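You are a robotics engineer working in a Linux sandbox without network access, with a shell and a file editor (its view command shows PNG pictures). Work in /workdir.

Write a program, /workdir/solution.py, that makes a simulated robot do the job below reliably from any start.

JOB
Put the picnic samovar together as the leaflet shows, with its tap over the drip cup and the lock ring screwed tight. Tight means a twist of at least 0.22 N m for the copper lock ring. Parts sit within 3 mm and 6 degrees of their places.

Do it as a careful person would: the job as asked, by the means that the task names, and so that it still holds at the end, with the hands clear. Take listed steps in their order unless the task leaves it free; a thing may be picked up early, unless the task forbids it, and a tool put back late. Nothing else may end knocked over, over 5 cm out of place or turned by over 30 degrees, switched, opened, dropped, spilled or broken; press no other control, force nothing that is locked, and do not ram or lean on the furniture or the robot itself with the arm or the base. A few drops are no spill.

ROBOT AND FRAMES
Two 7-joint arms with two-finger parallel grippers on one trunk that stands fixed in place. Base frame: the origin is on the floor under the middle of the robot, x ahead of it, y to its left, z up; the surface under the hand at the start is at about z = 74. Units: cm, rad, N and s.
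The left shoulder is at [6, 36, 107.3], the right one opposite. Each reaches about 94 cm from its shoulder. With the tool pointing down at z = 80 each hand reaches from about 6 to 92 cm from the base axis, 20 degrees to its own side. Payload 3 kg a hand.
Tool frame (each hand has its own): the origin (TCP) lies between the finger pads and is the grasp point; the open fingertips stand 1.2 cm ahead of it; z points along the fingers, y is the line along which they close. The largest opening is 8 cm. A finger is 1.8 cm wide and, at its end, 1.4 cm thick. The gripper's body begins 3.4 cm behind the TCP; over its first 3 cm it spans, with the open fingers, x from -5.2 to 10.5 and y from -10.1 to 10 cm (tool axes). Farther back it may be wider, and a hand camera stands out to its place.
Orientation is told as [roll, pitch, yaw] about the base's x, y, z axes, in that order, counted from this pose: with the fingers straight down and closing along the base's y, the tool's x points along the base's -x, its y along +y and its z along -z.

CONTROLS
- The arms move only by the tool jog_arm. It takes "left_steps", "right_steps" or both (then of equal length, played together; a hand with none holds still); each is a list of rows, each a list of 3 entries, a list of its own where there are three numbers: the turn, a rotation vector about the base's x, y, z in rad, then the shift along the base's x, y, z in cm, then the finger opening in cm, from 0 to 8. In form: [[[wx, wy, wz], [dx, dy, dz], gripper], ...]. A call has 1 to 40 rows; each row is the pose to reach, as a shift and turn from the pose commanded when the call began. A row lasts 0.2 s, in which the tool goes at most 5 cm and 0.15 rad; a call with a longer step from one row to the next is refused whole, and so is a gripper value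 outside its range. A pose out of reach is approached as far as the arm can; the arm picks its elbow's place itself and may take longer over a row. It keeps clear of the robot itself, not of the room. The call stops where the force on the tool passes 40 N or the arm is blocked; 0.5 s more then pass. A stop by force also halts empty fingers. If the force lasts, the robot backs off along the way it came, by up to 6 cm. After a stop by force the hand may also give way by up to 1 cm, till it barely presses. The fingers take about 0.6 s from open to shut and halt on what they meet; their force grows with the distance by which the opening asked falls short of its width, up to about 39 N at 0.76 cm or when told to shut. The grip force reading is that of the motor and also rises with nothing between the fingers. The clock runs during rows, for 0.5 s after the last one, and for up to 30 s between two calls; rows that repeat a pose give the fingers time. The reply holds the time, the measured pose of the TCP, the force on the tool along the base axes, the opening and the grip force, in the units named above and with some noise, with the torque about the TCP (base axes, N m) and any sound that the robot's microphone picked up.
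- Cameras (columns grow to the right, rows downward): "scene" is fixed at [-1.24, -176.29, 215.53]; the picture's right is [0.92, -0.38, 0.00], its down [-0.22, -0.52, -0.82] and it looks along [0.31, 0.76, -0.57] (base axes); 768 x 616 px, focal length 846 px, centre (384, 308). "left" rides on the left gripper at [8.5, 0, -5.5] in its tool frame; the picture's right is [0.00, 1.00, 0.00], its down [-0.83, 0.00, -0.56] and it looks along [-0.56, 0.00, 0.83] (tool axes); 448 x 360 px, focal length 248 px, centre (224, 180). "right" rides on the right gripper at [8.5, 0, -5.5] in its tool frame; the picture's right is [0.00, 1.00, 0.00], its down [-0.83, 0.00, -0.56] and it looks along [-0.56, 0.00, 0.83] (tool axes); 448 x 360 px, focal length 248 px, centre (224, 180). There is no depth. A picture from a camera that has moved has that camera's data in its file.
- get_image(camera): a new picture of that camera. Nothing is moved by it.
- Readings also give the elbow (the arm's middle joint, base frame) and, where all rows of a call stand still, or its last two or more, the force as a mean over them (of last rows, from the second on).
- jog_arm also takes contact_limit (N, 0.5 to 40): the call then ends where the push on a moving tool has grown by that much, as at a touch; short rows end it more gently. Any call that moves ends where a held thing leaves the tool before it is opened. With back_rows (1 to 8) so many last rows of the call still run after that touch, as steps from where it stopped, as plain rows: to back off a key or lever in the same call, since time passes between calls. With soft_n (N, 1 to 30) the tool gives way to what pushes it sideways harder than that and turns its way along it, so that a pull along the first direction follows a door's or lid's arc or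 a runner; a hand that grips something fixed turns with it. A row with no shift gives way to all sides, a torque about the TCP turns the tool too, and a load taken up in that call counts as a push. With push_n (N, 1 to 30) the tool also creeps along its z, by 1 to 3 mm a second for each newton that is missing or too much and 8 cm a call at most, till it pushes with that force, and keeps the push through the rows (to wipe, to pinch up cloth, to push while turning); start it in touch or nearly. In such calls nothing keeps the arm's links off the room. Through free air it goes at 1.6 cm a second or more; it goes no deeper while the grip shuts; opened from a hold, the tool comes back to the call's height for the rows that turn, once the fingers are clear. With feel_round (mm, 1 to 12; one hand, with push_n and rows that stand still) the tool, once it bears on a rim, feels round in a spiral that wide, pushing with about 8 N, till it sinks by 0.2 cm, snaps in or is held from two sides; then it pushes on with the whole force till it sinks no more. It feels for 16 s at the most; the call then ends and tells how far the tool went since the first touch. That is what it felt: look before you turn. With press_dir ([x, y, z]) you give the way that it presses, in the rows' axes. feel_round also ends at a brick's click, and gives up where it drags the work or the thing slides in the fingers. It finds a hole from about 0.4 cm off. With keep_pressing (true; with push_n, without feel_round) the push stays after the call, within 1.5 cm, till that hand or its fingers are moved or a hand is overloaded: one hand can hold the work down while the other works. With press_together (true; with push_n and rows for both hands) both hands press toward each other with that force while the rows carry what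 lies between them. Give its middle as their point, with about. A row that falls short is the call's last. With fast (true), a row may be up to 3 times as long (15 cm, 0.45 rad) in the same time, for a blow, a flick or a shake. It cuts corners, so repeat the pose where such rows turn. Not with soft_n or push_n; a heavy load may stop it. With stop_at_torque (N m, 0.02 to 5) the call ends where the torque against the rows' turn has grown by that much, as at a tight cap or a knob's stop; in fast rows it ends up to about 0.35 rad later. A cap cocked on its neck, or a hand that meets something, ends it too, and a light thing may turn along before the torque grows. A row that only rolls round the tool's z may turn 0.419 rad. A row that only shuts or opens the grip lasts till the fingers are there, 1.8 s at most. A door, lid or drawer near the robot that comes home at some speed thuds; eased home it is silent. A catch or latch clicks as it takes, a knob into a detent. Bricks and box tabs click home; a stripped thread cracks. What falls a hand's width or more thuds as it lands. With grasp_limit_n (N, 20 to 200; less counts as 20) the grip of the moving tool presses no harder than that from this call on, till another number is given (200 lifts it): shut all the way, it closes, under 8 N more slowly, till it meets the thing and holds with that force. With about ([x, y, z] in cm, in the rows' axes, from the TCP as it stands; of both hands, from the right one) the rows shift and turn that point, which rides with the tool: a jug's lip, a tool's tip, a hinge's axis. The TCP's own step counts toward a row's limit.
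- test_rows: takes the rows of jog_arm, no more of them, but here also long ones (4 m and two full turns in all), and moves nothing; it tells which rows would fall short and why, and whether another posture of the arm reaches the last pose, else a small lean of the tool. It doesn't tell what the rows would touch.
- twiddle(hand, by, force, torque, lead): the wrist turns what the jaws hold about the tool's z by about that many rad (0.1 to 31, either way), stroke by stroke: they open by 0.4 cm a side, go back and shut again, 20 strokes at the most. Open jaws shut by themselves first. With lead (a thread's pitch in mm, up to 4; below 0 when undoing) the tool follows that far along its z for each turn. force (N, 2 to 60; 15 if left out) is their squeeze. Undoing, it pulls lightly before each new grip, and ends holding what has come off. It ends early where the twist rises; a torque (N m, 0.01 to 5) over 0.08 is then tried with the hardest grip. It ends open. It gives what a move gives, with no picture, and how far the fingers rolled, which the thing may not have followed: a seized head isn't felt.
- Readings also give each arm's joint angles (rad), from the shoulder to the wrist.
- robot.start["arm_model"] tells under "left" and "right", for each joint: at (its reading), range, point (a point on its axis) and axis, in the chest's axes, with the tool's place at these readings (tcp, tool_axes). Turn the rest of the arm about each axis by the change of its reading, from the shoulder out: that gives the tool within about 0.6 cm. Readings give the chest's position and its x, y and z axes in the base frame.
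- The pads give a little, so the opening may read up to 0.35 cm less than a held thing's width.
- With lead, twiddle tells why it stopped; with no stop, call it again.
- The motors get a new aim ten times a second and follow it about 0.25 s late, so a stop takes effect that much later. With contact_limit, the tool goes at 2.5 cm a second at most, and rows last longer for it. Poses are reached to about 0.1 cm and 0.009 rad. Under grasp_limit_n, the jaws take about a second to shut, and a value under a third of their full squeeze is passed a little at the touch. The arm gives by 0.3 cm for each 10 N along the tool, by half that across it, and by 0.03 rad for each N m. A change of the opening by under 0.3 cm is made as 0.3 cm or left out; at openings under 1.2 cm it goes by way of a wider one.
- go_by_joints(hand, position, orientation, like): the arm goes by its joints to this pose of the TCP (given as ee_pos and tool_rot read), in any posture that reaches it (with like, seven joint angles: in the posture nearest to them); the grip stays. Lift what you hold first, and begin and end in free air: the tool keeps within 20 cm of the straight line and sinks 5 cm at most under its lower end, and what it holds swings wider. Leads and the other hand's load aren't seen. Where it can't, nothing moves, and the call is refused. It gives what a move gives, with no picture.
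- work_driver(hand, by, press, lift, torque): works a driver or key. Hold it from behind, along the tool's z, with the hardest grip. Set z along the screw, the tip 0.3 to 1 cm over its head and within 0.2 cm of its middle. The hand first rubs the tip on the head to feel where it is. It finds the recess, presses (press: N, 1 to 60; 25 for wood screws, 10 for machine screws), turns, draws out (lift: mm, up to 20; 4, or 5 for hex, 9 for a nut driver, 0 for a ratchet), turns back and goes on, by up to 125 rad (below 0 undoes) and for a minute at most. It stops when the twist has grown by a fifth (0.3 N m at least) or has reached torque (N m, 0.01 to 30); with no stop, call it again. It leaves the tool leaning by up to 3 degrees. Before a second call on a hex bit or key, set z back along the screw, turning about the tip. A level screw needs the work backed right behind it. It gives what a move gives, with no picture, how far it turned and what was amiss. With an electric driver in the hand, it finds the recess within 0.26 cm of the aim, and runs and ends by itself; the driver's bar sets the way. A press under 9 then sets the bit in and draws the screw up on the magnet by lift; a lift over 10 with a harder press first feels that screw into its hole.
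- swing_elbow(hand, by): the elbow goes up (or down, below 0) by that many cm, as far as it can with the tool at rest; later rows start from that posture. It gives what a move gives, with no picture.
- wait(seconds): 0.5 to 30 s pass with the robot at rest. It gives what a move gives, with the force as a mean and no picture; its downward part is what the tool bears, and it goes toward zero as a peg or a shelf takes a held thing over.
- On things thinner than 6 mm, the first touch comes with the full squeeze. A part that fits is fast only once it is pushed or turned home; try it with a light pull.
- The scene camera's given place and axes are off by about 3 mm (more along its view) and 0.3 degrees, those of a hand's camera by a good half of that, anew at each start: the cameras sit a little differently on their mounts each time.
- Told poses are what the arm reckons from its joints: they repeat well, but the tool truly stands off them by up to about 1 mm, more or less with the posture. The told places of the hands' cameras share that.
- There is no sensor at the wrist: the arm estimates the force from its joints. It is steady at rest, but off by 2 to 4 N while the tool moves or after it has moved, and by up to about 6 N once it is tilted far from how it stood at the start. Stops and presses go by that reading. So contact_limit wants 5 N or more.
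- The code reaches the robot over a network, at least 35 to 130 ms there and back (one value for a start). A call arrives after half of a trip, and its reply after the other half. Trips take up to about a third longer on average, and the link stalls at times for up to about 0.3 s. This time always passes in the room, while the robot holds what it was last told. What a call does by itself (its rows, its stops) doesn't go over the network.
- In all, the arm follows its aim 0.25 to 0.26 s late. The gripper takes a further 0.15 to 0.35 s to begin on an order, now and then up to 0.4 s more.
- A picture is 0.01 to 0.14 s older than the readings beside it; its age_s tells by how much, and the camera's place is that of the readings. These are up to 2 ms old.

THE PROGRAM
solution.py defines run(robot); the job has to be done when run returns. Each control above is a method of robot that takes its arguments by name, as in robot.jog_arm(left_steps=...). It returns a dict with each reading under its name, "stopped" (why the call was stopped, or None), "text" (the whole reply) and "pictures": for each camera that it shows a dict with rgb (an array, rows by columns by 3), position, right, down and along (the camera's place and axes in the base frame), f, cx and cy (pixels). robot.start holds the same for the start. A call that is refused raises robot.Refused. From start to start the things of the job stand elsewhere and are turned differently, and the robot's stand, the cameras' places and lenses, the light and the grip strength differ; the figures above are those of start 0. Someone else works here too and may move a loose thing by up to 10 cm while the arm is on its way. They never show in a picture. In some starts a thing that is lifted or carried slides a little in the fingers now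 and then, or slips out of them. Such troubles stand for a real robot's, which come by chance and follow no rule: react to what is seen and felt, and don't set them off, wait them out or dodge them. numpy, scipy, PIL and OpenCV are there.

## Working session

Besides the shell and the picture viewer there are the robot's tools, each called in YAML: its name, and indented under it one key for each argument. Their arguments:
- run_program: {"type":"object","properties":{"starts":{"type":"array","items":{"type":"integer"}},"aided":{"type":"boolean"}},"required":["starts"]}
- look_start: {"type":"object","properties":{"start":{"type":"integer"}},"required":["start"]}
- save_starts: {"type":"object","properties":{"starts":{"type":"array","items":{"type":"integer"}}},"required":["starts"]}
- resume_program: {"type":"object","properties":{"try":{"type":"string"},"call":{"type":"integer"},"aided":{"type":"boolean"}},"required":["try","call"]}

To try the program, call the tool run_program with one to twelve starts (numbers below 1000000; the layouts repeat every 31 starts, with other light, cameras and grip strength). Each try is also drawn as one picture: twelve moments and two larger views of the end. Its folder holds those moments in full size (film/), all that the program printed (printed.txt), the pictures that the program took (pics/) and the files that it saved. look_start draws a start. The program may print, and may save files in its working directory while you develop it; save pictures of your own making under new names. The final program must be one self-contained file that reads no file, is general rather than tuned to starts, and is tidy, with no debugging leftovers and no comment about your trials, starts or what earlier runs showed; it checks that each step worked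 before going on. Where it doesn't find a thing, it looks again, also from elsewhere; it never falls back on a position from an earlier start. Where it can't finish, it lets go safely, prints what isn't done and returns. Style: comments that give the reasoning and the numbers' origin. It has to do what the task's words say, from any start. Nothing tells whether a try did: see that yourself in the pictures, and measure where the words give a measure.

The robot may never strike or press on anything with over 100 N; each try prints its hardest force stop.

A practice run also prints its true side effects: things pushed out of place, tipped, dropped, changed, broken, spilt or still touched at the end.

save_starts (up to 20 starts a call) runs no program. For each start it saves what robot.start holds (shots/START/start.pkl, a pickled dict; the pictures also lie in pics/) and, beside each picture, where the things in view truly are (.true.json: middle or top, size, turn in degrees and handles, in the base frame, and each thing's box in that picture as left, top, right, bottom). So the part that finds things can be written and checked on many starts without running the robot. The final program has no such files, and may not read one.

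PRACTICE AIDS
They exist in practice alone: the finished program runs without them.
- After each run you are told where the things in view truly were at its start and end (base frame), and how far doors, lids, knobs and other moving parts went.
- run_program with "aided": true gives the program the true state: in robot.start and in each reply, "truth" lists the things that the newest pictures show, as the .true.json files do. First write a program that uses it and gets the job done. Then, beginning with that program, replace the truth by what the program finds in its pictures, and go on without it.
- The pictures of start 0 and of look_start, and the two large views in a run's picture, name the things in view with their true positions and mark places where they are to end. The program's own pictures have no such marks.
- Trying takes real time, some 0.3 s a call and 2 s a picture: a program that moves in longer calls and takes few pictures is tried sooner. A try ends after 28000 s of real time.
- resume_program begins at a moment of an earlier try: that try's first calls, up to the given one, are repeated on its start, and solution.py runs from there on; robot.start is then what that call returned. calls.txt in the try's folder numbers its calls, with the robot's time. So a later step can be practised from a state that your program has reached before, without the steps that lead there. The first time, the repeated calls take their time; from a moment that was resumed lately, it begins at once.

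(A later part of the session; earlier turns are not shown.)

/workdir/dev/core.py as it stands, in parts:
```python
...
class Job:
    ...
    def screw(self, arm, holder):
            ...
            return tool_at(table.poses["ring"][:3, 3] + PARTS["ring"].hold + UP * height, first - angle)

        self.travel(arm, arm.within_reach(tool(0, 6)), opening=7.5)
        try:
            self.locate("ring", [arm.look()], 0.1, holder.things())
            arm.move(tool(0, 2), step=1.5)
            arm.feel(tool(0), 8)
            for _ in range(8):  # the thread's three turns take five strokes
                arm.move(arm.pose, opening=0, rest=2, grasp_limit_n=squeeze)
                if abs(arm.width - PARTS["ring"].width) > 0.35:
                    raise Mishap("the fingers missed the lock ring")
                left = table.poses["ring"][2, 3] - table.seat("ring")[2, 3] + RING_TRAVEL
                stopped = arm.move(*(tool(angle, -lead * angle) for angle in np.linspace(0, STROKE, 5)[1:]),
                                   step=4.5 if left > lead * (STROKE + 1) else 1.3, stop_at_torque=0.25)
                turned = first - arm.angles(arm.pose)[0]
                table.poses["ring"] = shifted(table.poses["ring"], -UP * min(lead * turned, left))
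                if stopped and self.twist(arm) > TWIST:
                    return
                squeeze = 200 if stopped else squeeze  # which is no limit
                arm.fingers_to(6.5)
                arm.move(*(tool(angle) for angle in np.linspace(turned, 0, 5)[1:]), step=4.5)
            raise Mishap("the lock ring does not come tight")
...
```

```bash
cd /workdir; n=$(grep -n "does not come tight" runs/028_start15/log.txt | head -1 | cut -d: -f1); sed -n "$((n-48)),$((n))p" runs/028_start15/log.txt | grep -v "test " | cut -c1-215 | sed 's/grasp_limit_n/gl/; s/stop_at_torque/sat/'
```

```text
[369   658]   jog_ r 32 {'sat': 0.25} [75.28, -3.86, 94.4] [0.002, 0.0, -0.893] F [-1.1, -2.0, 2.6] w 5.4 15.3  
[370   660]   jog_ r 3  [75.2, -3.79, 94.31] [0.0, 0.002, -0.887] F [-2.3, -0.2, 0.7] w 6.51 0.2  
[371   667]   jog_ r 32  [75.29, -3.75, 94.35] [-0.002, 0.004, -3.073] F [-0.9, -0.6, -1.1] w 6.51 0.0  
[372   668]   jog_ r 3 {'gl': 20} [75.29, -3.8, 94.34] [-0.002, 0.004, -3.073] F [-1.1, -0.7, -1.6] w 5.48 18.2  
[373   670]   jog_ r 32 {'sat': 0.25} [75.28, -3.83, 94.33] [-0.002, 0.0, 2.911] F [-2.0, -2.0, 2.3] w 5.48 18.1 stopped in row 3 (right hand): the torque grew by the amount asked; the commanded pose is n
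[374   672]   jog_ r 8  [75.28, -3.83, 94.33] [-0.002, 0.0, 2.868] F [-2.0, 0.2, 1.4] w 5.48 17.8  
[375   674]   jog_ r 3  [75.28, -3.83, 94.33] [-0.002, 0.0, 2.868] F [-1.9, 0.3, 1.3] w 6.47 0.0  
[376   675]   jog_ r 3  [75.28, -3.83, 94.33] [-0.002, 0.0, 2.868] F [-1.3, -1.3, -1.2] w 6.47 0.0  
[377   677]   jog_ r 4  [75.23, -3.78, 94.28] [-0.002, 0.002, -3.072] F [0.5, -0.9, 0.6] w 6.47 0.1  
[378   678]   jog_ r 3 {'gl': 200} [75.25, -3.98, 94.34] [-0.002, 0.003, -3.07] F [0.3, -3.1, 0.6] w 5.59 26.2  
[379   685]   jog_ r 32 {'sat': 0.25} [75.42, -3.93, 94.32] [0.0, -0.005, -0.891] F [0.2, -8.0, 1.7] w 5.55 25.8  
[380   687]   jog_ r 3  [75.26, -3.63, 94.12] [0.0, -0.005, -0.892] F [-1.4, -1.6, -1.0] w 6.55 0.1  
[381   694]   jog_ r 32  [75.2, -3.83, 94.23] [0.005, 0.007, -3.069] F [0.4, -2.5, 1.7] w 6.55 0.0  
[382   696]   jog_ r 3 {'gl': 200} [75.28, -3.92, 94.3] [0.002, 0.003, -3.072] F [-0.9, -4.3, 2.2] w 5.59 25.9  
[383   704]   jog_ r 32 {'sat': 0.25} [75.25, -3.92, 94.17] [0.0, -0.007, -0.887] F [-0.9, -5.9, 3.4] w 5.55 25.8  
[384   706]   jog_ r 3  [75.32, -3.96, 94.16] [0.002, -0.004, -0.886] F [-0.7, -2.3, 0.1] w 6.55 0.2  
[385   714]   jog_ r 32  [75.08, -3.56, 93.84] [0.002, 0.004, -3.077] F [-2.1, -1.2, -0.6] w 6.55 0.0  
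[386   715]   jog_ r 3 {'gl': 200} [75.16, -3.77, 93.87] [0.005, 0.005, -3.077] F [-3.7, -4.2, 0.6] w 5.44 25.7  
[387   725]   jog_ r 32 {'sat': 0.25} [75.29, -3.73, 93.87] [0.004, -0.005, -0.89] F [1.2, -3.4, 0.2] w 5.4 25.2  
[388   726]   jog_ r 3  [75.21, -3.64, 93.87] [-0.004, 0.002, -0.89] F [-1.9, -0.4, 2.8] w 6.51 0.0  
[389   733]   jog_ r 32  [75.17, -3.78, 93.96] [0.0, -0.005, -3.07] F [-0.8, -0.8, -2.2] w 6.51 0.0  
[390   735]   jog_ r 3 {'gl': 200} [75.23, -3.82, 93.99] [0.0, -0.005, -3.072] F [-1.6, -3.3, 0.3] w 5.48 26.2  
[391   744]   jog_ r 40 {'sat': 0.25} [75.22, -3.86, 93.88] [-0.009, 0.002, 1.665] F [-0.7, -3.5, -0.4] w 5.48 25.3  
[392   746]   jog_ r 40 {'sat': 0.25} [75.34, -3.86, 93.87] [0.0, 0.004, 1.443] F [-0.3, -3.5, -0.4] w 5.48 25.4 stopped in row 7 (right hand): the torque grew by the amount asked; the commanded pose is n
[393   748]   jog_ r 8  [75.34, -3.87, 93.87] [0.0, 0.002, 1.41] F [0.3, -1.8, -1.0] w 5.44 25.1  
[394   750]   jog_ r 3  [75.34, -3.87, 93.87] [0.0, 0.002, 1.401] F [0.2, -1.0, -0.9] w 6.44 0.1  
[395   751]   jog_ r 3  [75.34, -3.87, 93.87] [0.0, 0.002, 1.401] F [0.2, -1.0, -0.8] w 6.44 0.1  
[396   755]   jog_ r 15  [75.23, -3.73, 93.78] [0.002, 0.001, -3.072] F [-0.4, -1.0, -0.9] w 6.44 0.1  
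[397   756]   jog_ r 3 {'gl': 200} [75.26, -3.87, 93.84] [0.005, 0.003, -3.068] F [-0.7, -3.1, -0.3] w 5.55 26.1  
[398   764]   jog_ r 40 {'sat': 0.25} [75.23, -3.77, 93.83] [-0.007, -0.002, 2.182] F [0.4, -1.5, -1.0] w 5.55 25.9 stopped in row 28 (right hand): the torque grew by the amount asked; the commanded pose 
[399   767]   jog_ r 8  [75.21, -3.78, 93.83] [-0.007, 0.0, 2.154] F [-1.5, 0.3, -1.0] w 5.51 25.9  
[400   768]   jog_ r 3  [75.21, -3.78, 93.83] [-0.007, 0.0, 2.145] F [-0.7, -0.5, -0.9] w 6.51 0.1  
[401   770]   jog_ r 3  [75.2, -3.78, 93.83] [-0.007, 0.0, 2.145] F [-0.7, -0.5, -0.8] w 6.51 0.1  
[402   772]   jog_ r 9  [75.28, -3.79, 93.83] [0.005, 0.002, -3.072] F [0.0, -1.2, -0.9] w 6.51 0.0  
[403   774]   jog_ r 3 {'gl': 200} [75.32, -3.86, 93.81] [0.007, 0.002, -3.072] F [0.3, -4.5, -1.1] w 5.51 26.1  
[404   775]   jog_ r 40 {'sat': 0.25} [75.36, -3.91, 93.82] [0.002, 0.005, -3.101] F [1.2, -1.4, 0.3] w 5.51 24.9 stopped in row 2 (right hand): the torque grew by the amount asked; the commanded pose is 
[405   777]   jog_ r 8  [75.32, -3.9, 93.82] [0.004, 0.005, -3.133] F [1.1, -1.6, -0.8] w 5.48 24.6  
[406   778]   jog_ r 3  [75.32, -3.91, 93.82] [0.004, 0.005, -3.133] F [1.1, -1.4, -0.9] w 6.47 0.0  
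[407   780]   jog_ r 3  [75.32, -3.91, 93.82] [0.004, 0.005, -3.133] F [1.1, -1.5, -0.8] w 6.47 0.0  
[408   780]   jog_ r 2  [75.24, -3.8, 93.84] [-0.007, -0.002, -3.077] F [0.5, 0.3, -0.1] w 6.47 0.1  
[409   782]   jog_ r 3 {'gl': 200} [75.24, -3.8, 93.84] [-0.007, -0.002, -3.077] F [0.4, 0.3, -0.1] w 7.47 0.1  
[410   784]   jog_ r 6  [75.25, -3.84, 99.83] [-0.007, -0.002, -3.077] F [-0.4, 0.0, 0.1] w 7.47 0.0  
[410   784] FREE_TANK left
[411   785]   jog_ l 3  [75.06, 4.16, 88.79] [-0.012, -1.092, -1.531] F [-3.5, -1.4, 1.5] w 7.99 0.0  
[412   787]   jog_ l 5  [74.88, 9.45, 91.56] [-0.012, -1.092, -1.531] F [-2.6, -1.2, 1.7] w 7.99 0.0  
[413   791]   jog_ l 16  [46.02, 40.09, 104.97] [0.002, -0.002, -0.002] F [-1.8, -0.1, -0.3] w 7.99 0.0  
[414   792]   jog_ l 2  [46.05, 39.94, 105.07] [-0.007, 0.0, -0.004] F [-1.3, 0.2, -0.6] w 7.99 0.0  
[415   794]   go_b l 0 {'position': [46.05, 39.94, 105.07], 'orientation': [0, 0, 0], 'like': [0, -0.4, 0, 2.55, 0, 1.0, 0]} [46.03, 39.99, 105.07] [0.0, -0.001, -0.002] F [-1.8, 0.3, 1.1] w 7.99 0.1  
[415   794] MISHAP in tighten the lock ring does not come tight
```

```bash
cd /workdir; f=runs/028_start15/log.txt; n=$(grep -n "does not come tight" $f | head -1 | cut -d: -f1); sed -n "$((n-68)),$((n-48))p" $f | cut -c1-170| sed 's/grasp_limit_n/gl/; s/stop_at_torque/sat/'; echo ....; sed -n "$((n)),$((n+140))p" $f | grep -A40 "TIGHTEN" | cut -c1-170 | sed 's/grasp_limit_n/gl/; s/stop_at_torque/sat/' | head -38; sed -n "392,407p" runs/028_start15/calls.txt | cut -c1-200 | head -5
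```

```text
[355   627]     fit tank [87] s0.1 sup 0.56 sh 0.62 n565 [75.14 -3.78 79.26] h1.4 t0.0 d[-0.04  0.19  0.06] ERR [-0.03 -0.08  0.06] h-0.6 tt0
[355   627]     fit ring [87] s0.15 sup 0.78 sh 0.74 n131 [75.17 -3.79 93.12] h-14.6 t0.1 d[ 0.03 -0.    0.02] ERR [-0.03  0.01  0.02] h0.0 tt0
[355   627] CHECK_SEAT ring off [ 0.03 -0.    0.  ] askew -0.0
[355   627] TIGHTEN
[355   627] HOLD_TANK left 
[356   631]   jog_ l 13  [74.84, 9.44, 95.79] [-0.01, -1.096, -1.543] F [-2.8, -1.5, 1.1] w 7.99 0.1  
[357   632]   jog_ l 4  [74.78, 9.26, 91.48] [0.0, -1.103, -1.543] F [-2.0, -1.3, 0.9] w 7.99 0.1  
[358   632]   look 88 left
[358   632]     fit tank [88] s0.25 sup 0.52 sh 0.84 n455 [75.19 -3.77 79.23] h1.4 t0.0 d[0.05 0.02 0.03] ERR [ 0.02 -0.07  0.03] h-0.6 tt0
[359   634]   jog_ l 2  [74.93, 6.76, 90.19] [0.0, -1.101, -1.543] F [-2.0, -2.0, 1.7] w 7.99 0.0  
[360   636]   jog_ l 8 {'contact_limit': 8} [75.0, 4.05, 88.87] [0.0, -1.103, -1.552] F [-1.6, 1.2, 2.8] w 7.99 0.1  
[361   637]   jog_ l 3  [75.01, 4.05, 88.87] [0.0, -1.101, -1.551] F [-1.4, 1.3, 3.0] w 5.7 18.2  
[362   638]   jog_ l 2  [74.98, 4.06, 88.87] [0.002, -1.094, -1.546] F [-3.3, 0.9, 5.1] w 5.7 18.4  
[363   644]   jog_ r 27  [75.34, -3.75, 100.47] [-0.002, -0.002, -3.07] F [-1.3, -1.8, 0.3] w 7.55 0.0  
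[364   645]   jog_ r 2  [75.22, -3.78, 100.42] [-0.002, -0.002, -3.074] F [0.5, -1.1, -1.7] w 7.55 0.1  
[365   645]   look 89 right
[365   645]     fit ring [89] s0.1 sup 0.68 sh 0.74 n132 [75.24 -3.81 93.15] h-14.4 t0.0 d[ 0.02 -0.04  0.05] ERR [ 0.04 -0.01  0.05] h0.0 tt0
[366   647]   jog_ r 4  [75.24, -3.82, 96.4] [0.0, 0.006, -3.073] F [-3.0, 0.0, 0.3] w 7.55 0.1  
[367   648]   jog_ r 5 {'contact_limit': 8} [75.19, -3.82, 94.52] [0.004, -0.002, -3.074] F [-1.4, -0.7, 0.8] w 7.55 0.1  
[368   650]   jog_ r 3 {'gl': 20} [75.2, -3.85, 94.52] [0.005, -0.004, -3.075] F [-2.2, -2.9, 1.4] w 5.48 17.9  
[369   658]   jog_ r 32 {'sat': 0.25} [75.28, -3.86, 94.4] [0.002, 0.0, -0.893] F [-1.1, -2.0, 2.6] w 5.4 15.3  
....
[428   812] TIGHTEN
[428   812] HOLD_TANK left 
[429   822]   jog_ l 16  [74.63, 9.16, 98.08] [0.012, -1.103, -1.529] F [-2.2, -1.6, 1.9] w 7.99 0.1  
[430   824]   jog_ l 5  [74.67, 9.17, 91.46] [-0.009, -1.101, -1.508] F [-2.2, -0.1, 1.5] w 7.99 0.0  
[431   824]   look 93 left
[431   824]     fit tank [93] s0.25 sup 0.51 sh 0.76 n416 [75.39 -3.89 79.26] h2.1 t0.0 d[0.05 0.09 0.06] ERR [0.02 0.11 0.06] h0.1 tt0
[432   825]   jog_ l 2  [75.02, 6.56, 90.21] [0.009, -1.103, -1.541] F [-2.0, 0.7, 0.1] w 7.99 0.0  
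[433   827]   jog_ l 7 {'contact_limit': 8} [75.06, 3.91, 88.81] [-0.009, -1.093, -1.527] F [-2.4, -0.4, 1.0] w 7.99 0.0  
[434   829]   jog_ l 3  [75.08, 3.93, 88.8] [-0.01, -1.093, -1.526] F [-2.2, -0.4, 1.2] w 5.66 18.9  
[435   830]   jog_ l 4  [75.0, 3.95, 88.8] [-0.005, -1.103, -1.517] F [-2.3, -0.4, 0.7] w 5.66 18.9  
[436   836]   jog_ r 27  [75.35, -3.88, 99.85] [0.007, 0.0, -3.074] F [-0.6, -1.8, 0.1] w 7.47 0.1  
[437   837]   jog_ r 2  [75.45, -3.92, 99.86] [-0.002, 0.002, -3.075] F [-1.9, -1.6, -0.4] w 7.47 0.1  
[438   837]   look 94 right
[438   837]     fit ring [94] s0.1 sup 0.66 sh 0.63 n114 [75.43 -3.95 92.51] h-12.9 t0.0 d[ 0.01 -0.06  0.01] ERR [ 0.03 -0.05  0.01] h0.0 tt0
[439   839]   jog_ r 4  [75.41, -4.01, 95.94] [-0.002, 0.002, -3.075] F [-2.2, -1.3, -0.6] w 7.47 0.1  
[440   840]   jog_ r 6 {'contact_limit': 8} [75.46, -3.89, 93.79] [-0.004, -0.007, -3.075] F [-1.0, -3.5, -0.5] w 7.47 0.1  
[441   843]   jog_ r 3 {'gl': 20} [75.44, -3.97, 93.78] [-0.004, -0.007, -3.075] F [-0.6, -3.2, -0.2] w 5.51 18.2  
[442   845]   jog_ r 40 {'sat': 0.25} [75.43, -3.97, 93.78] [0.0, -0.007, 3.062] F [1.9, -0.2, 0.4] w 5.4 15.7 stopped in row 6 (right hand): the torque grew b
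[443   847]   jog_ r 8  [75.42, -3.97, 93.78] [0.0, -0.007, 3.042] F [0.6, 0.1, 0.5] w 5.4 15.4  
[444   848]   jog_ r 3  [75.42, -3.97, 93.77] [0.0, -0.007, 3.033] F [1.0, 0.2, 0.9] w 6.51 0.3  
[445   850]   jog_ r 3  [75.42, -3.97, 93.78] [0.0, -0.007, 3.033] F [1.1, 0.2, 0.8] w 6.51 0.1  
[446   851]   jog_ r 3  [75.45, -3.92, 93.85] [0.002, 0.004, -3.075] F [-2.9, -0.8, -0.7] w 6.51 0.0  
[447   852]   jog_ r 3 {'gl': 200} [75.45, -3.95, 93.85] [0.0, 0.003, -3.077] F [-2.8, -0.9, -0.2] w 5.55 25.7  
[448   854]   jog_ r 40 {'sat': 0.25} [75.46, -3.96, 93.85] [0.0, 0.002, -3.098] F [-1.4, -0.9, -0.2] w 5.51 26.0 stopped in row 2 (right hand): the torque gre
[449   856]   jog_ r 8  [75.46, -3.96, 93.85] [0.0, 0.002, -3.128] F [-1.5, -1.4, -1.4] w 5.48 24.7  
[450   857]   jog_ r 3  [75.46, -3.96, 93.85] [0.0, 0.002, -3.128] F [-1.5, -1.3, -1.4] w 6.47 0.1  
[451   858]   jog_ r 3  [75.46, -3.96, 93.85] [0.0, 0.002, -3.128] F [-1.5, -1.3, -1.4] w 6.47 0.0  
[452   859]   jog_ r 2  [75.46, -3.95, 93.85] [0.0, 0.001, -3.077] F [-1.6, -0.2, -1.0] w 6.47 0.0  
[453   861]   jog_ r 3 {'gl': 200} [75.46, -3.96, 93.85] [0.0, 0.001, -3.079] F [-1.8, -0.2, -0.9] w 5.51 25.7  
[454   862]   jog_ r 40 {'sat': 0.25} [75.46, -3.97, 93.84] [0.0, 0.002, 3.14] F [0.5, 1.2, 0.3] w 5.48 24.6 stopped in row 3 (right hand): the torque grew by 
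[455   864]   jog_ r 8  [75.46, -3.97, 93.84] [0.0, 0.002, 3.114] F [-0.2, 0.2, 0.9] w 5.44 23.8  
[456   866]   jog_ r 3  [75.46, -3.97, 93.84] [0.0, 0.002, 3.112] F [-0.1, 0.1, 0.8] w 6.55 0.1  
[457   867]   jog_ r 3  [75.46, -3.97, 93.84] [0.0, 0.002, 3.112] F [-0.2, 0.1, 0.8] w 6.55 0.0  
[458   868]   jog_ r 2  [75.46, -3.94, 93.86] [0.0, 0.001, -3.077] F [-1.5, -0.7, -0.1] w 6.55 0.1  
[459   870]   jog_ r 3 {'gl': 200} [75.46, -3.96, 93.86] [0.0, 0.001, -3.077] F [-1.2, -0.5, 0.2] w 5.51 25.7  
[460   871]   jog_ r 40 {'sat': 0.25} [75.46, -3.96, 93.85] [0.0, 0.0, -3.101] F [0.5, -0.8, 0.2] w 5.51 26.0 stopped in row 3 (right hand): the torque grew by
[461   873]   jog_ r 8  [75.47, -3.97, 93.84] [0.0, -0.001, -3.138] F [-1.3, -1.8, -0.2] w 5.51 25.8  
[462   874]   jog_ r 3  [75.47, -3.97, 93.85] [0.0, -0.001, -3.138] F [-1.4, -1.8, -0.1] w 6.51 0.0  
392 746.2 s jog_arm
393 748.4 s jog_arm
394 750.0 s jog_arm
395 751.2 s jog_arm
396 754.8 s jog_arm
```

```bash
cd /workdir; for s in 2 13 17 19 1 5; do echo "== $s"; f=runs/028_start$s/log.txt; grep "stop_at_torque" $f | sed -E 's/.*jog_ (.) ([0-9]+) \{[^}]*\} \[[^]]*\] \[[^,]*, [^,]*, ([^]]*)\] F (\[[^]]*\]) w ([0-9.]+) ([0-9.]+) ?(stopped in row [0-9]+)?.*/\2r \3 \6N \7/' | tr '\n' ';'; echo; done; grep -B12 "the ring is not where" runs/028_start17/log.txt | head -14 | cut -c1-190;  grep -B8 "fingers missed the drawer" runs/028_start19/log.txt | head -10 | cut -c1-190; grep "PLAN drawer\|STUDIED drawer" runs/028_start19/log.txt | cut -c1-190
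```

```text
== 2
32r 3.026 17.1N ;32r 3.028 17.3N ;32r 3.025 20.6N ;32r 3.03 20.3N ;40r -0.716 20.8N ;40r -1.712 20.3N stopped in row 27;
== 13
32r -0.913 21.2N ;32r -0.922 17.8N stopped in row 32;32r -0.915 20.1N ;32r 1.838 20.5N stopped in row 11;32r -0.915 21.1N ;40r 1.717 18.2N stopped in row 40;
== 17
32r 3.012 17.7N ;32r 3.011 18.8N ;32r 0.225 19.8N stopped in row 6;32r -2.407 29.8N stopped in row 25;32r 3.009 30.6N ;40r 0.269 30.2N stopped in row 15;40r -0.721 28.6N ;40r -1.3 28.6N stopped in row 17;40r 0.763 28.8N stopped in row 4;
== 19
32r 2.97 18.7N stopped in row 3;32r -0.857 24.0N ;32r 2.156 24.0N stopped in row 10;32r -0.861 23.1N ;32r 2.41 23.6N stopped in row 8;32r -0.859 23.9N ;40r 1.696 23.9N ;40r 0.15 23.6N ;27r -0.05 24.2N stopped in row 6;40r 2.255 23.9N stopped in row 28;
== 1
32r 2.99 18.4N ;32r 2.987 18.1N ;32r 0.307 16.6N stopped in row 5;32r -1.835 45.1N stopped in row 21;32r 2.985 42.9N ;40r 0.483 44.3N stopped in row 10;40r -0.745 45.2N ;40r -2.288 44.9N ;27r -2.407 45.0N stopped in row 5;
== 5
32r -0.878 20.8N ;32r -0.875 17.8N ;32r -0.873 17.4N ;32r -0.876 17.8N ;40r 1.683 17.4N ;40r 0.579 17.1N stopped in row 30;
[376   665]   jog_ l 13  [73.21, -0.73, 100.39] [0.002, -0.002, 0.831] F [-0.9, 1.8, 1.1] w 7.55 0.0  
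[377   666]   jog_ l 2  [73.31, -0.77, 100.49] [-0.007, 0.005, 0.818] F [-0.7, 2.2, 0.4] w 7.55 0.1  
[378   666]   look 96 left
[378   666]     fit ring [96] s0.1 sup 0.15 sh 0.69 n125 [73.41 -0.69 93.19] h-22.3 t0.0 d[0.15 0.07 0.09] ERR [-1.19  0.21  0.19] h0.0 tt5
[379   667]   jog_ l 3 {'grasp_limit_n': 200} [73.31, -0.77, 100.49] [-0.007, 0.005, 0.818] F [-0.7, 2.2, 0.5] w 7.55 0.1  
[380   669]   jog_ l 6  [73.28, -0.75, 106.49] [-0.007, 0.005, 0.818] F [0.0, 1.2, -0.6] w 7.55 0.0  
[380   669] FREE_TANK right
[381   670]   jog_ r 3  [72.19, -8.52, 88.75] [0.024, -1.096, 1.422] F [1.0, -3.7, -2.1] w 8.01 0.2  
[382   672]   jog_ r 4  [71.48, -13.8, 91.5] [0.019, -1.098, 1.422] F [0.0, -2.8, -1.3] w 8.01 0.0  
[383   673]   jog_ r 1  [71.49, -13.83, 93.6] [0.023, -1.096, 1.421] F [-0.3, -3.1, -2.6] w 8.01 0.1  
[384   676]   jog_ r 16  [46.03, -40.02, 105.01] [0.0, -0.005, 0.0] F [1.4, -0.6, 0.1] w 8.01 0.0  
[385   678]   jog_ r 2  [46.05, -39.99, 105.0] [0.0, -0.004, 0.0] F [1.2, -0.4, -0.1] w 8.01 0.1  
[385   678] MISHAP in tighten the ring is not where it was
[130   238]   look 27 right
[130   238]     fit drawer [27] s0.05 sup 0.74 sh 1.00 n337 [ 62.18 -19.48  75.24] h0.5 t9.9 d[-0.01 -0.04 -0.  ] ERR [-0.02 -0.21  1.24] h0.5 tt10
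[131   240]   jog_ r 9 {'contact_limit': 8} [62.09, -17.83, 75.81] [0.017, 0.037, 1.611] F [1.1, -0.6, -0.9] w 5.29 0.1  
[132   240]   look 28 right
[132   240]     fit drawer [28] s0.05 sup 0.77 sh 1.00 n307 [ 62.19 -19.5   75.25] h0.5 t10.0 d[ 0.02 -0.02  0.  ] ERR [-0.01 -0.23  1.25] h0.5 tt10
[132   240]     watch drawer:0.77/1.0
[133   243]   jog_ r 3  [62.07, -17.86, 75.85] [0.02, 0.046, 1.613] F [1.6, -0.9, -1.0] w 4.54 24.2  
[134   244]   jog_ r 3  [62.07, -17.86, 75.84] [0.02, 0.046, 1.613] F [1.8, -0.9, -1.0] w 5.35 0.1  
[134   244] MISHAP in grasp the fingers missed the drawer
[134   244] MISHAP in shift the fingers missed the drawer
[ 71   154] PLAN drawer cost 10.8 right grasp [ 1.6 -0.2 -0. ] w1.2 put [ 1.54 -0.2  -0.  ] goal [73.09 -6.29 74.4 ] h-1.8 t0.0
[109   217] STUDIED drawer [ 62.2  -19.42  75.28] h-0.1 t9.8 51s TRUE (array([ 62.2 , -19.27,  74.  ]), 10, 109)
[125   217] PLAN drawer cost 5.0 right grasp [ 1.6   0.04 -0.  ] w4.24 put [ 1.08 -0.13  0.  ] goal [ 64.35 -29.2   75.01] h-30.1 t0.0
[159   286] STUDIED drawer [ 62.26 -19.48  75.04] h0.9 t9.8 58s TRUE (array([ 62.1 , -19.37,  74.  ]), 10, 159)
[177   286] PLAN drawer cost 8.9 right grasp [ 1.63  0.03 -0.04] w1.18 put [ 1.63 -0.13  0.  ] goal [ 65.3  -29.51  74.6 ] h1.1 t0.0
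[204   334] STUDIED drawer [ 65.37 -29.6   74.6 ] h0.9 t0.0 31s TRUE (array([ 65.33, -29.57,  74.6 ]), 0, 204)
[204   334] PLAN drawer cost 11.7 right grasp [ 1.59 -0.2   0.  ] w1.2 put [ 1.54 -0.2   0.  ] goal [72.99 -6.39 74.4 ] h-1.8 t0.0
```

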